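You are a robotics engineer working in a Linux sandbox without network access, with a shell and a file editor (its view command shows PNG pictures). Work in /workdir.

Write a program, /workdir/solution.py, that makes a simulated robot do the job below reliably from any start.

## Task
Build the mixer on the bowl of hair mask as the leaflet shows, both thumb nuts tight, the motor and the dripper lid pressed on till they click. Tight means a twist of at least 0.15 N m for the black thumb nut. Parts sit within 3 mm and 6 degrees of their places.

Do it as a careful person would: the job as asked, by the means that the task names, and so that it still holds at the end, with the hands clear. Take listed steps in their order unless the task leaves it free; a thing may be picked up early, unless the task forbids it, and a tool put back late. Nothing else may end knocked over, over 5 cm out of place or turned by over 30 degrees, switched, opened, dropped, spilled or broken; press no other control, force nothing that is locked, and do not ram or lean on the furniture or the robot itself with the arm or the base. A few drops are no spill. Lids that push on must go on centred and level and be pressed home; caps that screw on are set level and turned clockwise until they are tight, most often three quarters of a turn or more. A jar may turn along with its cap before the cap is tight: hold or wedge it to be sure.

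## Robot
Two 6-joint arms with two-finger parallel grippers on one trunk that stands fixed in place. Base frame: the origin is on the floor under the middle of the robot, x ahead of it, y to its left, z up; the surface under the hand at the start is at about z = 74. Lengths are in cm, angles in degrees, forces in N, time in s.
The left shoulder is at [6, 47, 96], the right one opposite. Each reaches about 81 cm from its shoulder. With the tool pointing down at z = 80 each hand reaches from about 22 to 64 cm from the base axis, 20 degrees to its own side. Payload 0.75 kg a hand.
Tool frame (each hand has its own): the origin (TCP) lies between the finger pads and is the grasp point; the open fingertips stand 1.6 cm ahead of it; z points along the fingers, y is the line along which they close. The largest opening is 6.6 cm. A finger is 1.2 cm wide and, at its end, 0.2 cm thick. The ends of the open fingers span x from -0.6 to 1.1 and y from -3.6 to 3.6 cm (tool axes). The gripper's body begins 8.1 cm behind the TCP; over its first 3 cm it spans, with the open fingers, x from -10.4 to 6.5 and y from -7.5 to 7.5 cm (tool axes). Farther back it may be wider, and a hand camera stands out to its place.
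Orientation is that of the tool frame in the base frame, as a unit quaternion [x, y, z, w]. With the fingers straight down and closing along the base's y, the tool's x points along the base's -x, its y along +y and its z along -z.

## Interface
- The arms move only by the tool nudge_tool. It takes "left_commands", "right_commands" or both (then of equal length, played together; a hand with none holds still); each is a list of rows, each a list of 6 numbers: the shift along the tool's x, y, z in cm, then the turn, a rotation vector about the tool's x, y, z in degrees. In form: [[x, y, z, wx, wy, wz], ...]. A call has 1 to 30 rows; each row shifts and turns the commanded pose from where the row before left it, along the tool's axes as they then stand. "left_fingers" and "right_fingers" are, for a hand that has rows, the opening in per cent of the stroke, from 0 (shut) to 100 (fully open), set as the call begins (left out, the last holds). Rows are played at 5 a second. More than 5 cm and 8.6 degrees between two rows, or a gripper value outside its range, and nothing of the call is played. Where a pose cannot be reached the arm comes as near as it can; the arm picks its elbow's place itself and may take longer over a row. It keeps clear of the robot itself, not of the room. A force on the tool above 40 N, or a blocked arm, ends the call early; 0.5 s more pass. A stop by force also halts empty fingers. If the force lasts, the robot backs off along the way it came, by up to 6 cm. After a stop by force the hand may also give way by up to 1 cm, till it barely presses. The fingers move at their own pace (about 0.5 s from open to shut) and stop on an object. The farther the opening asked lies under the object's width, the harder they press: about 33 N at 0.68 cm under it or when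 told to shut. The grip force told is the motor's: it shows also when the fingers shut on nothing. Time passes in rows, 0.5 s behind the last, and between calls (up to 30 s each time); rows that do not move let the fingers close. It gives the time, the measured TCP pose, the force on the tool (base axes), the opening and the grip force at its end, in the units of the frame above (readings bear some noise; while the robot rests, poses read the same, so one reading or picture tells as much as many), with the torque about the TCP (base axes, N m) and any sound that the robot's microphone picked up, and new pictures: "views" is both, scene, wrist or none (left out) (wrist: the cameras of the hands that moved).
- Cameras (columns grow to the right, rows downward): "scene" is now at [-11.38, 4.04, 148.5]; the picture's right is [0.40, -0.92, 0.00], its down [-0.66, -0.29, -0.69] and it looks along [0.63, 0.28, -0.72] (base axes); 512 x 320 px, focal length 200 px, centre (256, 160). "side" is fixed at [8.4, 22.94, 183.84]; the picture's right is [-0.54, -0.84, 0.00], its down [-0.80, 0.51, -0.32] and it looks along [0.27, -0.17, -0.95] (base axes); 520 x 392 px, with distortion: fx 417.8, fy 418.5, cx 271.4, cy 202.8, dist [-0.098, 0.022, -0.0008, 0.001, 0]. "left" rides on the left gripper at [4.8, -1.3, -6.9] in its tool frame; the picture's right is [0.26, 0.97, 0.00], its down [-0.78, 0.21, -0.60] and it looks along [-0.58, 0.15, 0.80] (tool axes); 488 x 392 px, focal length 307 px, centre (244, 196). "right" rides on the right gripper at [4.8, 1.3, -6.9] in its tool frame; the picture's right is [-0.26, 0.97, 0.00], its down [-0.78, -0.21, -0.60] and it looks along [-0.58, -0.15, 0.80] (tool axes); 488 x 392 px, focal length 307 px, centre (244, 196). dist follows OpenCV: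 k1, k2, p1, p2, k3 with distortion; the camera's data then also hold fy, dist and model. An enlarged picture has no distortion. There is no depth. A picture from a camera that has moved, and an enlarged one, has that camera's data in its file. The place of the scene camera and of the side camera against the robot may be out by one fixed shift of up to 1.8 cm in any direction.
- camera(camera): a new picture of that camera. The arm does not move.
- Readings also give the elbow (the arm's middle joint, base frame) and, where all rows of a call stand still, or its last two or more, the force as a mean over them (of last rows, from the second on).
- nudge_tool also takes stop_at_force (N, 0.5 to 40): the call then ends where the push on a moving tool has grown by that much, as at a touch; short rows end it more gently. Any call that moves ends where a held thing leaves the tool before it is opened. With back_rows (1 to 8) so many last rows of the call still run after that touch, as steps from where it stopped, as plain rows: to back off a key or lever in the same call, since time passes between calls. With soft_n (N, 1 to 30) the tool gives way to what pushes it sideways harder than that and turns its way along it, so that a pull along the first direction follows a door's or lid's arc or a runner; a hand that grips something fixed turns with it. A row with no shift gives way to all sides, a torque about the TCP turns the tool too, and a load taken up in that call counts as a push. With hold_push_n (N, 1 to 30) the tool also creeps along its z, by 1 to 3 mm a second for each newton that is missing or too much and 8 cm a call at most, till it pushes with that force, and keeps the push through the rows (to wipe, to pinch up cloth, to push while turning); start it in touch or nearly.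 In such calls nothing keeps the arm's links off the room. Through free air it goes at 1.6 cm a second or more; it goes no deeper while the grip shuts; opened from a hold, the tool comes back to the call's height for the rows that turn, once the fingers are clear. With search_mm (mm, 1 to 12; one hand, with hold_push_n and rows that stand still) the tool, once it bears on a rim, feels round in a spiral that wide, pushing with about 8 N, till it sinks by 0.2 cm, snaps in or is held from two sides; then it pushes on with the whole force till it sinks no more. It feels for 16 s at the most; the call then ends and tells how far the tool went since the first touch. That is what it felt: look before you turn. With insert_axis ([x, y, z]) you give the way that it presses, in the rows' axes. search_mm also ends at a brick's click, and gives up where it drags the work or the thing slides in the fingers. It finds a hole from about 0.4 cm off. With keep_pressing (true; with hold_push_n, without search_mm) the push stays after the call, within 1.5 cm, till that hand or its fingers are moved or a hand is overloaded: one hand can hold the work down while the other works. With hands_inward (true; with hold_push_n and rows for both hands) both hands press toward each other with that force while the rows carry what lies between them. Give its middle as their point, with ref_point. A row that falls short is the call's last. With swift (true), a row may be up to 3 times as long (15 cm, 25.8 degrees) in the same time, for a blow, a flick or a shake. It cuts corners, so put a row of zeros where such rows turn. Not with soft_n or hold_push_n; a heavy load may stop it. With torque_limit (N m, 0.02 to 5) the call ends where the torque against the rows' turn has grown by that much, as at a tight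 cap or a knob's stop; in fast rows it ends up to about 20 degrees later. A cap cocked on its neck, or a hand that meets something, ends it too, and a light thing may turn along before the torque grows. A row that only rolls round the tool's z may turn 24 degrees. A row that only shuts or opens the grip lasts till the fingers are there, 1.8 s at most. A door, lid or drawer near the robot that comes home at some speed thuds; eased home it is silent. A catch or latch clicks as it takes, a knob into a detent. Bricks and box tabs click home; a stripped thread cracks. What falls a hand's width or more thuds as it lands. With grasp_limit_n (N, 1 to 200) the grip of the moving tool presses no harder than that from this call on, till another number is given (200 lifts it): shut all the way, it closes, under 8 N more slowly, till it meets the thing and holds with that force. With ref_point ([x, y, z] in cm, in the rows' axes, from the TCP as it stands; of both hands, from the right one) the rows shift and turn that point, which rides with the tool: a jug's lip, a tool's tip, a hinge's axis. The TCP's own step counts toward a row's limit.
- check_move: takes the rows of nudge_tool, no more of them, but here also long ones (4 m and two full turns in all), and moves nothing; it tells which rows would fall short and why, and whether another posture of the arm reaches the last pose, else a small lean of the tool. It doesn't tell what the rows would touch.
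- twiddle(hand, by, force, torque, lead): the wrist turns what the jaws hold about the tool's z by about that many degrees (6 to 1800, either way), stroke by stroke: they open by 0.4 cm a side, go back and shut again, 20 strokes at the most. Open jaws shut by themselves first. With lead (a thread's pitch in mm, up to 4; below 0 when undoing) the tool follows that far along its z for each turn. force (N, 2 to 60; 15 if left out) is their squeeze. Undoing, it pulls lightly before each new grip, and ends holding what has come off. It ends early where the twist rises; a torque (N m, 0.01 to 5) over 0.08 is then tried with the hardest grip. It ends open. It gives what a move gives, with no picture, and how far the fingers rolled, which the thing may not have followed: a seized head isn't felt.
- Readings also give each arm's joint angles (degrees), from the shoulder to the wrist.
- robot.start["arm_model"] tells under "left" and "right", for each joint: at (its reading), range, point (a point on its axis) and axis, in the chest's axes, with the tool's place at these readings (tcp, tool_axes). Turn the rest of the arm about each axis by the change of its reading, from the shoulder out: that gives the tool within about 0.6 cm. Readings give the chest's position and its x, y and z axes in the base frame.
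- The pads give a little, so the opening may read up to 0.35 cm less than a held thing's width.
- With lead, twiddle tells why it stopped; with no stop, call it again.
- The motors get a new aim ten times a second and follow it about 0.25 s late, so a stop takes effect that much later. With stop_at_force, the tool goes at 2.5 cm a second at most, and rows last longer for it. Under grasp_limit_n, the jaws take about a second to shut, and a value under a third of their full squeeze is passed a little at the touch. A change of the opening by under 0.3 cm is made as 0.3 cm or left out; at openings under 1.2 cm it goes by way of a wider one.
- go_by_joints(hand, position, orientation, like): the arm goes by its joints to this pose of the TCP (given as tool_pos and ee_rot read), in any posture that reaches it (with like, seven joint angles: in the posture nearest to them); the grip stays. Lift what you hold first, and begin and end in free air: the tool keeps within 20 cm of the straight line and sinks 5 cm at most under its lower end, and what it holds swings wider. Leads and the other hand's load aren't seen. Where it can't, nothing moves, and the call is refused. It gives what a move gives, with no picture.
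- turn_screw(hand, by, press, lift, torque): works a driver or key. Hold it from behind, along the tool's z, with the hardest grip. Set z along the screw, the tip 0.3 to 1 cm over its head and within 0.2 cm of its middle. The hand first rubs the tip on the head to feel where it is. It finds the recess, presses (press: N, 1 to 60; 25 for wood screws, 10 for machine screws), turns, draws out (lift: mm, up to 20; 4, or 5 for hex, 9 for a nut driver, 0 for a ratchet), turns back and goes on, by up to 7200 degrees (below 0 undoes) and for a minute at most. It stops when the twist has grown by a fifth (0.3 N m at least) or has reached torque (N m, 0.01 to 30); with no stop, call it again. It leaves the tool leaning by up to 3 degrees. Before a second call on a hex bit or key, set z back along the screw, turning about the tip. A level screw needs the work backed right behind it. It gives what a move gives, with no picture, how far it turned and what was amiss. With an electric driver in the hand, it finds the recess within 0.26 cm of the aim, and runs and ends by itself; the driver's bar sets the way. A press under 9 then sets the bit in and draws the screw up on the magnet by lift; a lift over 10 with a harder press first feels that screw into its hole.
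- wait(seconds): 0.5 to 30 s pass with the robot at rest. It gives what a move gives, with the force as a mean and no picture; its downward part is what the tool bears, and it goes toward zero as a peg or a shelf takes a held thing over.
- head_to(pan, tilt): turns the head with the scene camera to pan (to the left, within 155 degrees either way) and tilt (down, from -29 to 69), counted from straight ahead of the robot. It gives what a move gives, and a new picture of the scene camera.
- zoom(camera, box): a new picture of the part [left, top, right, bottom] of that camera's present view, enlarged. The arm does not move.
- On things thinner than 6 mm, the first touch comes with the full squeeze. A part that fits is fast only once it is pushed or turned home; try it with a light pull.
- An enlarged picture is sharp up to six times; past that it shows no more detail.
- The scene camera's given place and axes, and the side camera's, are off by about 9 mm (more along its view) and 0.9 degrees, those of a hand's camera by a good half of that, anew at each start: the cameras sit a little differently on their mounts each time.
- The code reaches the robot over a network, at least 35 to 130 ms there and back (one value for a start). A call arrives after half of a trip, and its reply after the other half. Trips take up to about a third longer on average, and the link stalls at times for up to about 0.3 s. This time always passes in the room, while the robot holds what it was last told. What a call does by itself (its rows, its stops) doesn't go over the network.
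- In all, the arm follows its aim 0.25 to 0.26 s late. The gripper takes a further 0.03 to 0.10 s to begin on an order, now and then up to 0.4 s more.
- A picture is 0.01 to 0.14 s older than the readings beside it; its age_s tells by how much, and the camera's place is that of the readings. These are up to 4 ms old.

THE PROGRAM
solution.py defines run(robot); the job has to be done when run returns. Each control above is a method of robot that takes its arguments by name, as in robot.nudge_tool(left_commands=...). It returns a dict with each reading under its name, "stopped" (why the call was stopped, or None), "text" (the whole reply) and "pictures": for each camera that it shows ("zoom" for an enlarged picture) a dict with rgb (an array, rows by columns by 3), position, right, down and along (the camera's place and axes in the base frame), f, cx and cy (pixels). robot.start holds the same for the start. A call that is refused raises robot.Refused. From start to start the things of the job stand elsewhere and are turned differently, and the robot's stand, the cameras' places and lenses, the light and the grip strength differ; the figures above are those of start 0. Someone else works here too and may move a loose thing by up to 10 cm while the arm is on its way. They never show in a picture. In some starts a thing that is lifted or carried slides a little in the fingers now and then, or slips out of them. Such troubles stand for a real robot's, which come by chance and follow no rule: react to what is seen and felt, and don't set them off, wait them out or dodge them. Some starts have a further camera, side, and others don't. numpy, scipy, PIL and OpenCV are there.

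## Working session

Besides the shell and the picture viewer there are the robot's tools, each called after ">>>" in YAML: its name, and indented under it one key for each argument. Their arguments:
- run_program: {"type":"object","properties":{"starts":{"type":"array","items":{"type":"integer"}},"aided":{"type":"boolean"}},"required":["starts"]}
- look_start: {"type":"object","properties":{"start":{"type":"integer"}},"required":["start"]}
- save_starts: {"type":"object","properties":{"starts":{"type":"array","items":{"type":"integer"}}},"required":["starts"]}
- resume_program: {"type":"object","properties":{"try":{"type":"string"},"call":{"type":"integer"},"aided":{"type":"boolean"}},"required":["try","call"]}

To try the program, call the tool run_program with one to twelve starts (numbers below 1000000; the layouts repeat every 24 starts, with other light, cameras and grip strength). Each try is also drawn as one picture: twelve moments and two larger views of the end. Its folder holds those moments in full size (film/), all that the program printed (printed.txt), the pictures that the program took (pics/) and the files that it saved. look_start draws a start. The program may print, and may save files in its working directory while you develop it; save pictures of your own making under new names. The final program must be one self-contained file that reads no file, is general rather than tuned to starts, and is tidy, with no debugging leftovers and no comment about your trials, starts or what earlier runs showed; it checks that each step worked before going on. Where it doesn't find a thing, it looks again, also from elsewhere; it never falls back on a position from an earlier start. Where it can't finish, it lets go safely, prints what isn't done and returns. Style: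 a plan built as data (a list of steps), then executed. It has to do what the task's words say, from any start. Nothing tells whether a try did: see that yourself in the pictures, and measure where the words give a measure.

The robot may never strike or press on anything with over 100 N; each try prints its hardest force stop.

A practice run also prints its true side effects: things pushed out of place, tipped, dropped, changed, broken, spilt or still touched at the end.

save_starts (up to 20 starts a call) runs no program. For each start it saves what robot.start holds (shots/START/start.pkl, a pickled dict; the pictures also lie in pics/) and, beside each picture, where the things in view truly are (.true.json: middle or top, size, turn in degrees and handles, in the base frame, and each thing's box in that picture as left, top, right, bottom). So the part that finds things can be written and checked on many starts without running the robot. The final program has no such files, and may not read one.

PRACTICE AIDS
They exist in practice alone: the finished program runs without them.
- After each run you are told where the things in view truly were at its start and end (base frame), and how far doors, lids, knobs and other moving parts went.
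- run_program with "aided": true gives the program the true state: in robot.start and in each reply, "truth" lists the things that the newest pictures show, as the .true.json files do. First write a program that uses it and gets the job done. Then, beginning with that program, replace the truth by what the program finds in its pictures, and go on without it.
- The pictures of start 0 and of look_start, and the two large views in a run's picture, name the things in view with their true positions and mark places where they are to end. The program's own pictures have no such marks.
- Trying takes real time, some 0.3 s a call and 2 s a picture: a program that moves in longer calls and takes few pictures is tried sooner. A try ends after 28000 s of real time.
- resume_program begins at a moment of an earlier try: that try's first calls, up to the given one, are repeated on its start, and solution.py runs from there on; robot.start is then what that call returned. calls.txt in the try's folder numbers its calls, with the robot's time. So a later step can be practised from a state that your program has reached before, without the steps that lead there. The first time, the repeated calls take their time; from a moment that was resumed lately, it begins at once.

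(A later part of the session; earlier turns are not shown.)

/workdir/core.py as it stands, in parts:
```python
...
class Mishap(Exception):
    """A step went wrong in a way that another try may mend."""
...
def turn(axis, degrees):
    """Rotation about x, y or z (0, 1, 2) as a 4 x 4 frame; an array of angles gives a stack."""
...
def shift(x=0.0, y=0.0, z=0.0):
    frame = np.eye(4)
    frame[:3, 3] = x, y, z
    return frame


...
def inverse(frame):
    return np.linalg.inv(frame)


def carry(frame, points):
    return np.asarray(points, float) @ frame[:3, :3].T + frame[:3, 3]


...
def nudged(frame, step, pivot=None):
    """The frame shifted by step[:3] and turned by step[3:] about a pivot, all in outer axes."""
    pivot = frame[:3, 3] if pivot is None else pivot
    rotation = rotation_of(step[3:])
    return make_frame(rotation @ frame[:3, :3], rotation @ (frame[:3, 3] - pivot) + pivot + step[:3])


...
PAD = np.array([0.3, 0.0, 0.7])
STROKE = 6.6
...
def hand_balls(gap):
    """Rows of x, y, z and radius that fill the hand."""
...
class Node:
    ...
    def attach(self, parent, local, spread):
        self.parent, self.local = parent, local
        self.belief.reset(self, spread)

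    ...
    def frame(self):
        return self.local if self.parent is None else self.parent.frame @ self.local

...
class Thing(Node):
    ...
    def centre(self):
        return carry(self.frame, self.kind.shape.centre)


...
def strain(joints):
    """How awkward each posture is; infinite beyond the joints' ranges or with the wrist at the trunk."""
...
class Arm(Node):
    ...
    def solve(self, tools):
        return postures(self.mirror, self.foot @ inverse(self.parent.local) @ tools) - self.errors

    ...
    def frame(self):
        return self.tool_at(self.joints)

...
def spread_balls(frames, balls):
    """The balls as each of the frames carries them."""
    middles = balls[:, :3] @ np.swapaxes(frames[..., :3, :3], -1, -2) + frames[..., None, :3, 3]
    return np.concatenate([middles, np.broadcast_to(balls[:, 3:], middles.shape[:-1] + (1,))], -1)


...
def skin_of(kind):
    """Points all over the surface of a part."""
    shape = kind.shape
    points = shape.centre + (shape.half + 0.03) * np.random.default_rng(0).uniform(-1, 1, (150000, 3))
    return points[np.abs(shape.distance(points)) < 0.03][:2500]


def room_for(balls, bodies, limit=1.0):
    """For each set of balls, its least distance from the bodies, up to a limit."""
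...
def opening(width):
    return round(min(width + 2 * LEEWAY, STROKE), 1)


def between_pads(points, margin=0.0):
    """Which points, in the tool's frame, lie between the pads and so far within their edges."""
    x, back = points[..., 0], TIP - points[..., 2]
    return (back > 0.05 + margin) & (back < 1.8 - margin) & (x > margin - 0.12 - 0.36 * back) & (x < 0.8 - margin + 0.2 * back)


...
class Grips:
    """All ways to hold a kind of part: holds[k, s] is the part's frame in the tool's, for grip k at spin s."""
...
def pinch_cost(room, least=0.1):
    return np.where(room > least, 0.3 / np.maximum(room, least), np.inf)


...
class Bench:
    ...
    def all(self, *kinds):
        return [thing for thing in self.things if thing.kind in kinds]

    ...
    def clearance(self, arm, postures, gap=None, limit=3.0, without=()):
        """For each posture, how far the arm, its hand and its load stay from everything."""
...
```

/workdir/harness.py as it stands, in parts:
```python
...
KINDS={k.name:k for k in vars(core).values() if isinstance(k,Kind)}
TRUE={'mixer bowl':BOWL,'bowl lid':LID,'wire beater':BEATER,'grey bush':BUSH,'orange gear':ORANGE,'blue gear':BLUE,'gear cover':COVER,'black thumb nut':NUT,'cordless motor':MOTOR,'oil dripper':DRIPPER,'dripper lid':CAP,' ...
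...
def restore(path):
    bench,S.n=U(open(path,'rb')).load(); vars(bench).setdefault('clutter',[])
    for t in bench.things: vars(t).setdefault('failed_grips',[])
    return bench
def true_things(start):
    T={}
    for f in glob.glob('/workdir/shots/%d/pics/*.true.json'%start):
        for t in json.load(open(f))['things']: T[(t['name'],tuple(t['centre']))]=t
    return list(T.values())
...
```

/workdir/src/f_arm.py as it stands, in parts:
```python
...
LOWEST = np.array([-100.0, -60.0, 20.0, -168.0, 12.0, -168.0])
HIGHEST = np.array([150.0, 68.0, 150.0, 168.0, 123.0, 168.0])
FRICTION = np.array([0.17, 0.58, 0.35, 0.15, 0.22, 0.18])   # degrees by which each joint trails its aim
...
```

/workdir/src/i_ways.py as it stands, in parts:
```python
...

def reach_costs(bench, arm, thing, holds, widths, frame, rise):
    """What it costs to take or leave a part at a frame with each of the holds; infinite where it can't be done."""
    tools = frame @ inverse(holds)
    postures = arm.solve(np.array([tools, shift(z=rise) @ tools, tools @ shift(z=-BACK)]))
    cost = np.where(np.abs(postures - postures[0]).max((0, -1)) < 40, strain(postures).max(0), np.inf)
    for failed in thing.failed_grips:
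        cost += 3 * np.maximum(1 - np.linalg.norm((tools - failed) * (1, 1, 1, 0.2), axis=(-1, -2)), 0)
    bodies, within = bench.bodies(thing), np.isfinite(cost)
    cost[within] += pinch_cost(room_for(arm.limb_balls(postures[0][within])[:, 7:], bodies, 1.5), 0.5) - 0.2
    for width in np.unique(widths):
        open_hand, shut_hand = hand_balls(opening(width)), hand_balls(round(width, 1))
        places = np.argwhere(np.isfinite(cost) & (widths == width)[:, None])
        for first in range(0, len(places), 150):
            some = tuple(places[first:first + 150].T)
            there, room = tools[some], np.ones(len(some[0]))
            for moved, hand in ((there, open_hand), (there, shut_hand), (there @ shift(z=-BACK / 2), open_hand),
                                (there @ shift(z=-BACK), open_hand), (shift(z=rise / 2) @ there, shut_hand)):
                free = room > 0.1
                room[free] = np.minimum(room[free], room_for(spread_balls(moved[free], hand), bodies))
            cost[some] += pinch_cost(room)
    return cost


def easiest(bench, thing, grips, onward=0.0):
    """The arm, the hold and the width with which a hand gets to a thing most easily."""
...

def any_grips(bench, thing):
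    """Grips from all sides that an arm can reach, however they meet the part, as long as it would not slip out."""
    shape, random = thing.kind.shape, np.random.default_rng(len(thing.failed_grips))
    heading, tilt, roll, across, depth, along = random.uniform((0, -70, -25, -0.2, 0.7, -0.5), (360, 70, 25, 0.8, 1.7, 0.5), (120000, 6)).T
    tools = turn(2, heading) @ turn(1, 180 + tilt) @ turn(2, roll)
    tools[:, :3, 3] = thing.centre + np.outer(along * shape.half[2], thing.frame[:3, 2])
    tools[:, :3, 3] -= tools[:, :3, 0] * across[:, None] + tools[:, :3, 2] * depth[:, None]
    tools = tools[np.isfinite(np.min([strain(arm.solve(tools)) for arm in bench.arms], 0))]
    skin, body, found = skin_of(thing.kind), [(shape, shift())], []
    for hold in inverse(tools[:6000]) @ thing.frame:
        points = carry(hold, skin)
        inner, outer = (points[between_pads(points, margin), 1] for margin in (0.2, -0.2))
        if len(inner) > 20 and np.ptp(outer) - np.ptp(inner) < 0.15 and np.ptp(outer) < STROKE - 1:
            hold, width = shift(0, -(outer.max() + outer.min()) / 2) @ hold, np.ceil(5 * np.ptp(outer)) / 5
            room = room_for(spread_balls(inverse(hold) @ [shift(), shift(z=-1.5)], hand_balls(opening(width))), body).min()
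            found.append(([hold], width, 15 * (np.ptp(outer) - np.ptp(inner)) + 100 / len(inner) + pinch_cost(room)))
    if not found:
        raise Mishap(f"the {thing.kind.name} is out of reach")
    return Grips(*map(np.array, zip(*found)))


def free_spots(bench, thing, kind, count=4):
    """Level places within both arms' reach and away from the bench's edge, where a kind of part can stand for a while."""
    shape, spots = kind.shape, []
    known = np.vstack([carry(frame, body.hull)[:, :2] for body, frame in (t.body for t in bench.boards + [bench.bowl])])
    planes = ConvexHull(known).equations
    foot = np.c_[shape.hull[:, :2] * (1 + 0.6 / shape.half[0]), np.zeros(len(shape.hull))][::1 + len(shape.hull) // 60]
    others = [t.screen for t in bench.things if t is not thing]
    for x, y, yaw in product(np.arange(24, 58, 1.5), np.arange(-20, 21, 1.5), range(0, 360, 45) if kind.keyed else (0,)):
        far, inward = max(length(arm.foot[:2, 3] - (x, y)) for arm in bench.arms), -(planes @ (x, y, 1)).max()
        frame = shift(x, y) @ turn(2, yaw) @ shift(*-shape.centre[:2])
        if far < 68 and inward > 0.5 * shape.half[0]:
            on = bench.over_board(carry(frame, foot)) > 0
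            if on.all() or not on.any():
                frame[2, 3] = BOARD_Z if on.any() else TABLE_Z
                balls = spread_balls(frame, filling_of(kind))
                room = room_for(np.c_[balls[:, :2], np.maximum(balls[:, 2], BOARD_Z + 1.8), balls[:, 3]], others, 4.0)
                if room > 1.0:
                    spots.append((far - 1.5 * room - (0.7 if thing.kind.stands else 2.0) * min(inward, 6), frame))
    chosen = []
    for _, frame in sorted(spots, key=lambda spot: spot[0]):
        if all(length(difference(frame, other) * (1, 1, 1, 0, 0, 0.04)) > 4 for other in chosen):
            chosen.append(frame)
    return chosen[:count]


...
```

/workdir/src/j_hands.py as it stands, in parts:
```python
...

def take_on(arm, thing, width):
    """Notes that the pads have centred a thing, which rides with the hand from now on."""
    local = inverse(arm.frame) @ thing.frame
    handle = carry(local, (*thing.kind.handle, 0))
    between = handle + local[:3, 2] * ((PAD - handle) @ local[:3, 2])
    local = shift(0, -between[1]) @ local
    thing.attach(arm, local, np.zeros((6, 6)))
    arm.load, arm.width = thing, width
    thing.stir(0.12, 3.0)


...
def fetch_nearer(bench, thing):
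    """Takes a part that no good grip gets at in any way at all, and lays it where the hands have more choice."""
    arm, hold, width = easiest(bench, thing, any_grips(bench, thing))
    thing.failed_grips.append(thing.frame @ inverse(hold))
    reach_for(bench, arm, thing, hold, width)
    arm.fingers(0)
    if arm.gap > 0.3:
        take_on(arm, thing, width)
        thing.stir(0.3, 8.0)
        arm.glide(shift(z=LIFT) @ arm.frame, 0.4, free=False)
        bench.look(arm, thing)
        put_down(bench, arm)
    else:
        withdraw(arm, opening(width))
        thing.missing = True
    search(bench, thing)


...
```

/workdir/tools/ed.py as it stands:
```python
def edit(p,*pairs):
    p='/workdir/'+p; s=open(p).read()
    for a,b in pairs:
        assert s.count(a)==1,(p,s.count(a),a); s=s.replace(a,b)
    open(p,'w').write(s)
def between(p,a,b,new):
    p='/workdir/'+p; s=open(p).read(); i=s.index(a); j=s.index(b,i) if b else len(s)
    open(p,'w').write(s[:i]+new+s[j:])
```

View /workdir/v/a.png

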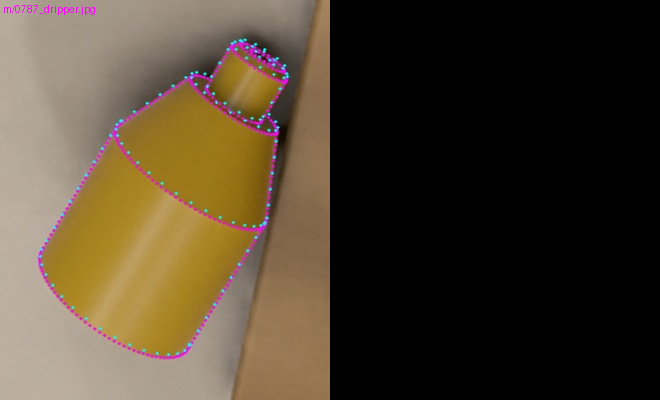

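```bash
cd /workdir; python3 - <<'E'
import sys; sys.path.insert(0,'tools')
from ed import *
between('src/i_ways.py','def any_grips(','def free_spots(','''def centred_grips(kind, holds):
    """Those of the holds in which the pads, once centred on the whole part or on its wall, meet faces that would not slip out."""
    found = []
    for hold, window in product(holds, (0.7, STROKE)):
        points = carry(hold, skin_of(kind))
        points = points[np.abs(points[:, 1]) < window]
        inner, outer = (points[between_pads(points, margin), 1] for margin in (0.2, -0.2))
        if len(inner) > 15 and np.ptp(outer) - np.ptp(inner) < 0.15 and np.ptp(outer) < min(window * 1.5, STROKE - 1):
            hold, width = shift(0, -(outer.max() + outer.min()) / 2) @ hold, np.ceil(5 * np.ptp(outer)) / 5
            open_hand = spread_balls(inverse(hold) @ [shift(), shift(z=-1.5)], hand_balls(opening(width)))
            room = room_for(open_hand, [(kind.shape, shift())]).min()
            found += [([hold], width, 15 * (np.ptp(outer) - np.ptp(inner)) + 100 / len(inner) + pinch_cost(room))] * bool(room > 0.1)
    if not found:
        raise Mishap(f"the {kind.name} is out of reach")
    return Grips(*map(np.array, zip(*found)))


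def rough_grip(bench, thing):
    """The arm, the hold and the width of some grip on a thing that lies awkwardly, by drawing lots and improving on the best."""
    shape, random = thing.kind.shape, np.random.default_rng(len(thing.failed_grips))
    heading, tilt, roll = random.uniform((0, -70, -30), (360, 70, 30), (150000, 3)).T
    tools = turn(2, heading) @ turn(1, 180 + tilt) @ turn(2, roll)
    spots = shape.centre + shape.half * random.uniform(-0.9, 0.9, (len(tools), 3))
    tools[:, :3, 3] = carry(thing.frame, spots) - tools[:, :3, :3] @ PAD
    holds = inverse(tools[np.isfinite(np.min([strain(arm.solve(tools)) for arm in bench.arms], 0))][:8000]) @ thing.frame
    for spread in (1.0, 0.5, 0.3):
        grips = centred_grips(thing.kind, holds)
        costs = np.min([reach_costs(bench, arm, thing, grips.holds, grips.width, thing.frame, 1.0) for arm in bench.arms], (0, 2))
        best = grips.holds[np.argsort(costs + grips.cost)[:int(np.clip(np.isfinite(costs).sum(), 1, 12))], 0]
        holds = np.vstack([best, [nudged(hold, spread * random.normal(0, (0.3, 0.3, 0.3, 5, 5, 5)), PAD) for hold in best for _ in range(100)]])
    return easiest(bench, thing, centred_grips(thing.kind, holds))


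''')
edit('src/j_hands.py',('easiest(bench, thing, any_grips(bench, thing))','rough_grip(bench, thing)'),
('''    if arm.gap > 0.3:
        take_on(arm, thing, width)
''','''    if arm.gap > 0.1:
        take_on(arm, thing, width, False)
'''),
('''def take_on(arm, thing, width):
    """Notes that the pads have centred a thing, which rides with the hand from now on."""
''','''def take_on(arm, thing, width, centred=True):
    """Notes that a thing rides with the hand from now on. The pads centre a round stretch."""
'''),
('''    local = shift(0, -between[1]) @ local
    thing.attach(arm, local,''','''    thing.attach(arm, shift(0, -between[1] * centred) @ local,'''))
E
python3 tools/build.py; cat > tools/far.py <<'E'
import sys; sys.path.insert(0,'/workdir')
from harness import *
for ck,name,place in (("041_start37/ck/thumb nut 1 tight","thumb nut",None),("041_start30/ck/motor clicked","oil dripper",None),("041_start32/ck/cover","thumb nut",1)):
    b=restore('/workdir/runs/'+ck+'.pkl'); kind=TRUE.get(name) or KINDS[name]
    t=max([t for t in b.all(kind) if t.parent is None],key=lambda t:t.centre[0])
    if place:
        c=max([x['centre'] for x in true_things(8) if x['name']=='black thumb nut']); t.local=shift(c[0]-0.3,c[1],76)@turn(1,180)
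    for k in range(3):
        t0=time.time(); t.failed_grips=[shift()]*k
        try: arm,hold,w=rough_grip(b,t)
        except Mishap as e: print(e); continue
        T=t.frame@inverse(hold); q=arm.solve(T)
        print(ck,t.centre,arm.side,'w %.1f'%w,'z',T[:3,2],'y',T[:3,1],'q',q.round(),'clear %.2f'%b.clearance(arm,q[None],w+1,without=[t])[0],'centre',carry(hold,kind.shape.centre),'%.0fs'%(time.time()-t0))
E
python3 tools/far.py; cat v/id1.txt v/id2.txt
```

```text
041_start37/ck/thumb nut 1 tight [58.45  6.12 74.97] left w 2.4 z [ 0.46 -0.15 -0.88] y [0.48 0.87 0.1 ] q [ 43.  64.  46. -20.  47.  19.] clear 0.43 centre [0.64 0.02 1.32] 10s
041_start37/ck/thumb nut 1 tight [58.45  6.12 74.97] left w 2.4 z [ 0.42 -0.16 -0.89] y [0.49 0.87 0.07] q [ 42.  65.  43. -15.  49.  15.] clear 0.49 centre [0.64 0.01 1.32] 10s
041_start37/ck/thumb nut 1 tight [58.45  6.12 74.97] left w 2.4 z [ 0.45 -0.15 -0.88] y [0.48 0.87 0.09] q [ 42.  64.  45. -19.  47.  18.] clear 0.41 centre [0.54 0.02 1.32] 10s
no way to get at the dripper
no way to get at the dripper
041_start30/ck/motor clicked [61.78 -1.02 75.84] left w 5.2 z [ 0.68 -0.32 -0.66] y [ 0.03  0.91 -0.41] q [ 44.  68.  44. -36.  25.  75.] clear 0.49 centre [ 1.33 -0.88  1.77] 3s
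no way to get at the thumb nut
no way to get at the thumb nut
no way to get at the thumb nut
041_start25 68 beater true 0 old 0 0.02 new -99 0.00
041_start25 274 orange gear true 0 old 0 0.03 new -99 0.00
041_start25 345 blue gear true 31 old 105 -0.44 new 32 0.13
041_start25 369 blue gear true 31 old 117 -0.33 new 31 0.05
041_start25 468 blue gear true 31 old 129 0.21 new 31 0.08
041_start27 87 beater true 0 old 0 -0.54 new -99 0.00
041_start29 67 beater true 0 old 0 0.04 new -99 0.00
041_start34 83 beater true 0 old 0 0.08 new -99 0.00
041_start34 1430 drip pin true 90 old 90 72.50 new -99 0.00
041_start35 89 beater true 0 old 0 0.04 new -99 0.00
041_start35 299 orange gear true 0 old 0 -0.03 new -99 0.00
041_start35 459 thumb nut true 180 old 177 0.07 new 5 -0.35
```

```bash
cd /workdir; python3 - <<'E'
import sys; sys.path.insert(0,'tools')
from ed import *
edit('src/i_ways.py',('def reach_costs(bench, arm, thing, holds, widths, frame, rise):','def reach_costs(bench, arm, thing, holds, widths, frame, rise, room_cost=pinch_cost):'),
('cost[some] += pinch_cost(room)','cost[some] += room_cost(room)'))
between('src/i_ways.py','    for spread in (1.0, 0.5, 0.3):','    return easiest(bench, thing, centred','''    for spread in (1.0, 1.0, 0.7, 0.5, 0.3):
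        grips = centred_grips(thing.kind, holds)
        costs = [reach_costs(bench, arm, thing, grips.holds, grips.width, thing.frame, 1.0, lambda room: 10 * np.maximum(0.6 - room, 0))
                 for arm in bench.arms]
        best = grips.holds[np.argsort(np.min(costs, (0, 2)) + grips.cost)[:20], 0]
        holds = np.vstack([best, [nudged(hold, spread * random.normal(0, (0.3, 0.3, 0.3, 4, 4, 4)), PAD) for hold in best for _ in range(80)]])
''')
edit('src/f_arm.py',('150.0, 68.0,','150.0, 69.6,'))
E
python3 tools/build.py; python3 tools/far.py; N=459 python3 tools/ident.py 041_start35;  cut -c1-170 v/ident_041_start35.txt | grep -E "^ *(459) " | tail -14
```

```text
041_start37/ck/thumb nut 1 tight [58.45  6.12 74.97] left w 2.4 z [ 0.44 -0.16 -0.89] y [0.49 0.87 0.09] q [ 42.  64.  45. -17.  47.  16.] clear 0.49 centre [0.67 0.02 1.33] 15s
041_start37/ck/thumb nut 1 tight [58.45  6.12 74.97] left w 2.4 z [ 0.41 -0.16 -0.9 ] y [0.48 0.88 0.06] q [ 42.  65.  43. -15.  49.  16.] clear 0.50 centre [0.6  0.01 1.32] 16s
041_start37/ck/thumb nut 1 tight [58.45  6.12 74.97] left w 2.4 z [ 0.4  -0.17 -0.9 ] y [0.47 0.88 0.04] q [ 41.  66.  42. -14.  50.  15.] clear 0.47 centre [0.63 0.01 1.23] 16s
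041_start30/ck/motor clicked [61.78 -1.02 75.84] right w 5.2 z [ 0.73  0.32 -0.61] y [-0.4   0.92  0.01] q [ 44.  69.  44. -42.  25.  57.] clear 0.90 centre [ 1.21 -0.86  1.34] 8s
041_start30/ck/motor clicked [61.78 -1.02 75.84] right w 5.2 z [ 0.74  0.32 -0.6 ] y [-0.39  0.92  0.01] q [ 44.  69.  44. -46.  25.  61.] clear 0.90 centre [ 1.25 -0.86  1.33] 8s
041_start30/ck/motor clicked [61.78 -1.02 75.84] right w 5.2 z [ 0.75  0.32 -0.57] y [-0.4   0.91 -0.02] q [ 44.  69.  45. -52.  23.  66.] clear 0.85 centre [ 1.25 -0.84  1.15] 8s
no way to get at the thumb nut
no way to get at the thumb nut
no way to get at the thumb nut
041_start35 459 thumb nut true 180 old 177 0.07 new 5 -0.35
 459   spot dripper lid [ 59.18 -22.8   75.58] tilt 1 [0.53 0.53 0.47]
 459   spot thumb nut MISSING [0.18]
 459   spot thumb nut MISSING [0.18]
 459   m r thumb nut score 0.58 seen 95 step [ 0.53 -1.34 -0.94  2.12 -2.92 -6.36] chi 20
 459   m r thumb nut score 0.44 seen 55 step [ 0.51 -0.91 -1.54 -5.33 -3.36 45.85] chi 25
 459   m r thumb nut score 0.58 seen 95 step [ 0.53 -1.34 -0.94  2.12 -2.92 -6.36] chi 20
 459   m r thumb nut score 0.44 seen 55 step [ 0.51 -0.91 -1.54 -5.33 -3.36 45.85] chi 25
```

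```bash
cd /workdir && ls && wc -l src/*.py && cat tools/far.py && pgrep -af python
```

```text
__pycache__
core.py
dev.py
exp0.py
exp1.py
harness.py
kin0.py
pics
runs
shots
solution.py
src
src_041
start0
tools
v
   128 src/a_base.py
   199 src/b_solids.py
   150 src/c_parts.py
   225 src/d_view.py
   146 src/e_belief.py
   247 src/f_arm.py
   133 src/g_grips.py
   103 src/h_spot.py
   255 src/h_table.py
   201 src/h_takestock.py
   168 src/i_ways.py
   182 src/j_hands.py
   256 src/k_fit.py
   211 src/m_job.py
  2604 total
import sys; sys.path.insert(0,'/workdir')
from harness import *
for ck,name,place in (("041_start37/ck/thumb nut 1 tight","thumb nut",None),("041_start30/ck/motor clicked","oil dripper",None),("041_start32/ck/cover","thumb nut",1)):
    b=restore('/workdir/runs/'+ck+'.pkl'); kind=TRUE.get(name) or KINDS[name]
    t=max([t for t in b.all(kind) if t.parent is None],key=lambda t:t.centre[0])
    if place:
        c=max([x['centre'] for x in true_things(8) if x['name']=='black thumb nut']); t.local=shift(c[0]-0.3,c[1],76)@turn(1,180)
    for k in range(3):
        t0=time.time(); t.failed_grips=[shift()]*k
        try: arm,hold,w=rough_grip(b,t)
        except Mishap as e: print(e); continue
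        T=t.frame@inverse(hold); q=arm.solve(T)
        print(ck,t.centre,arm.side,'w %.1f'%w,'z',T[:3,2],'y',T[:3,1],'q',q.round(),'clear %.2f'%b.clearance(arm,q[None],w+1,without=[t])[0],'centre',carry(hold,kind.shape.centre),'%.0fs'%(time.time()-t0))
```

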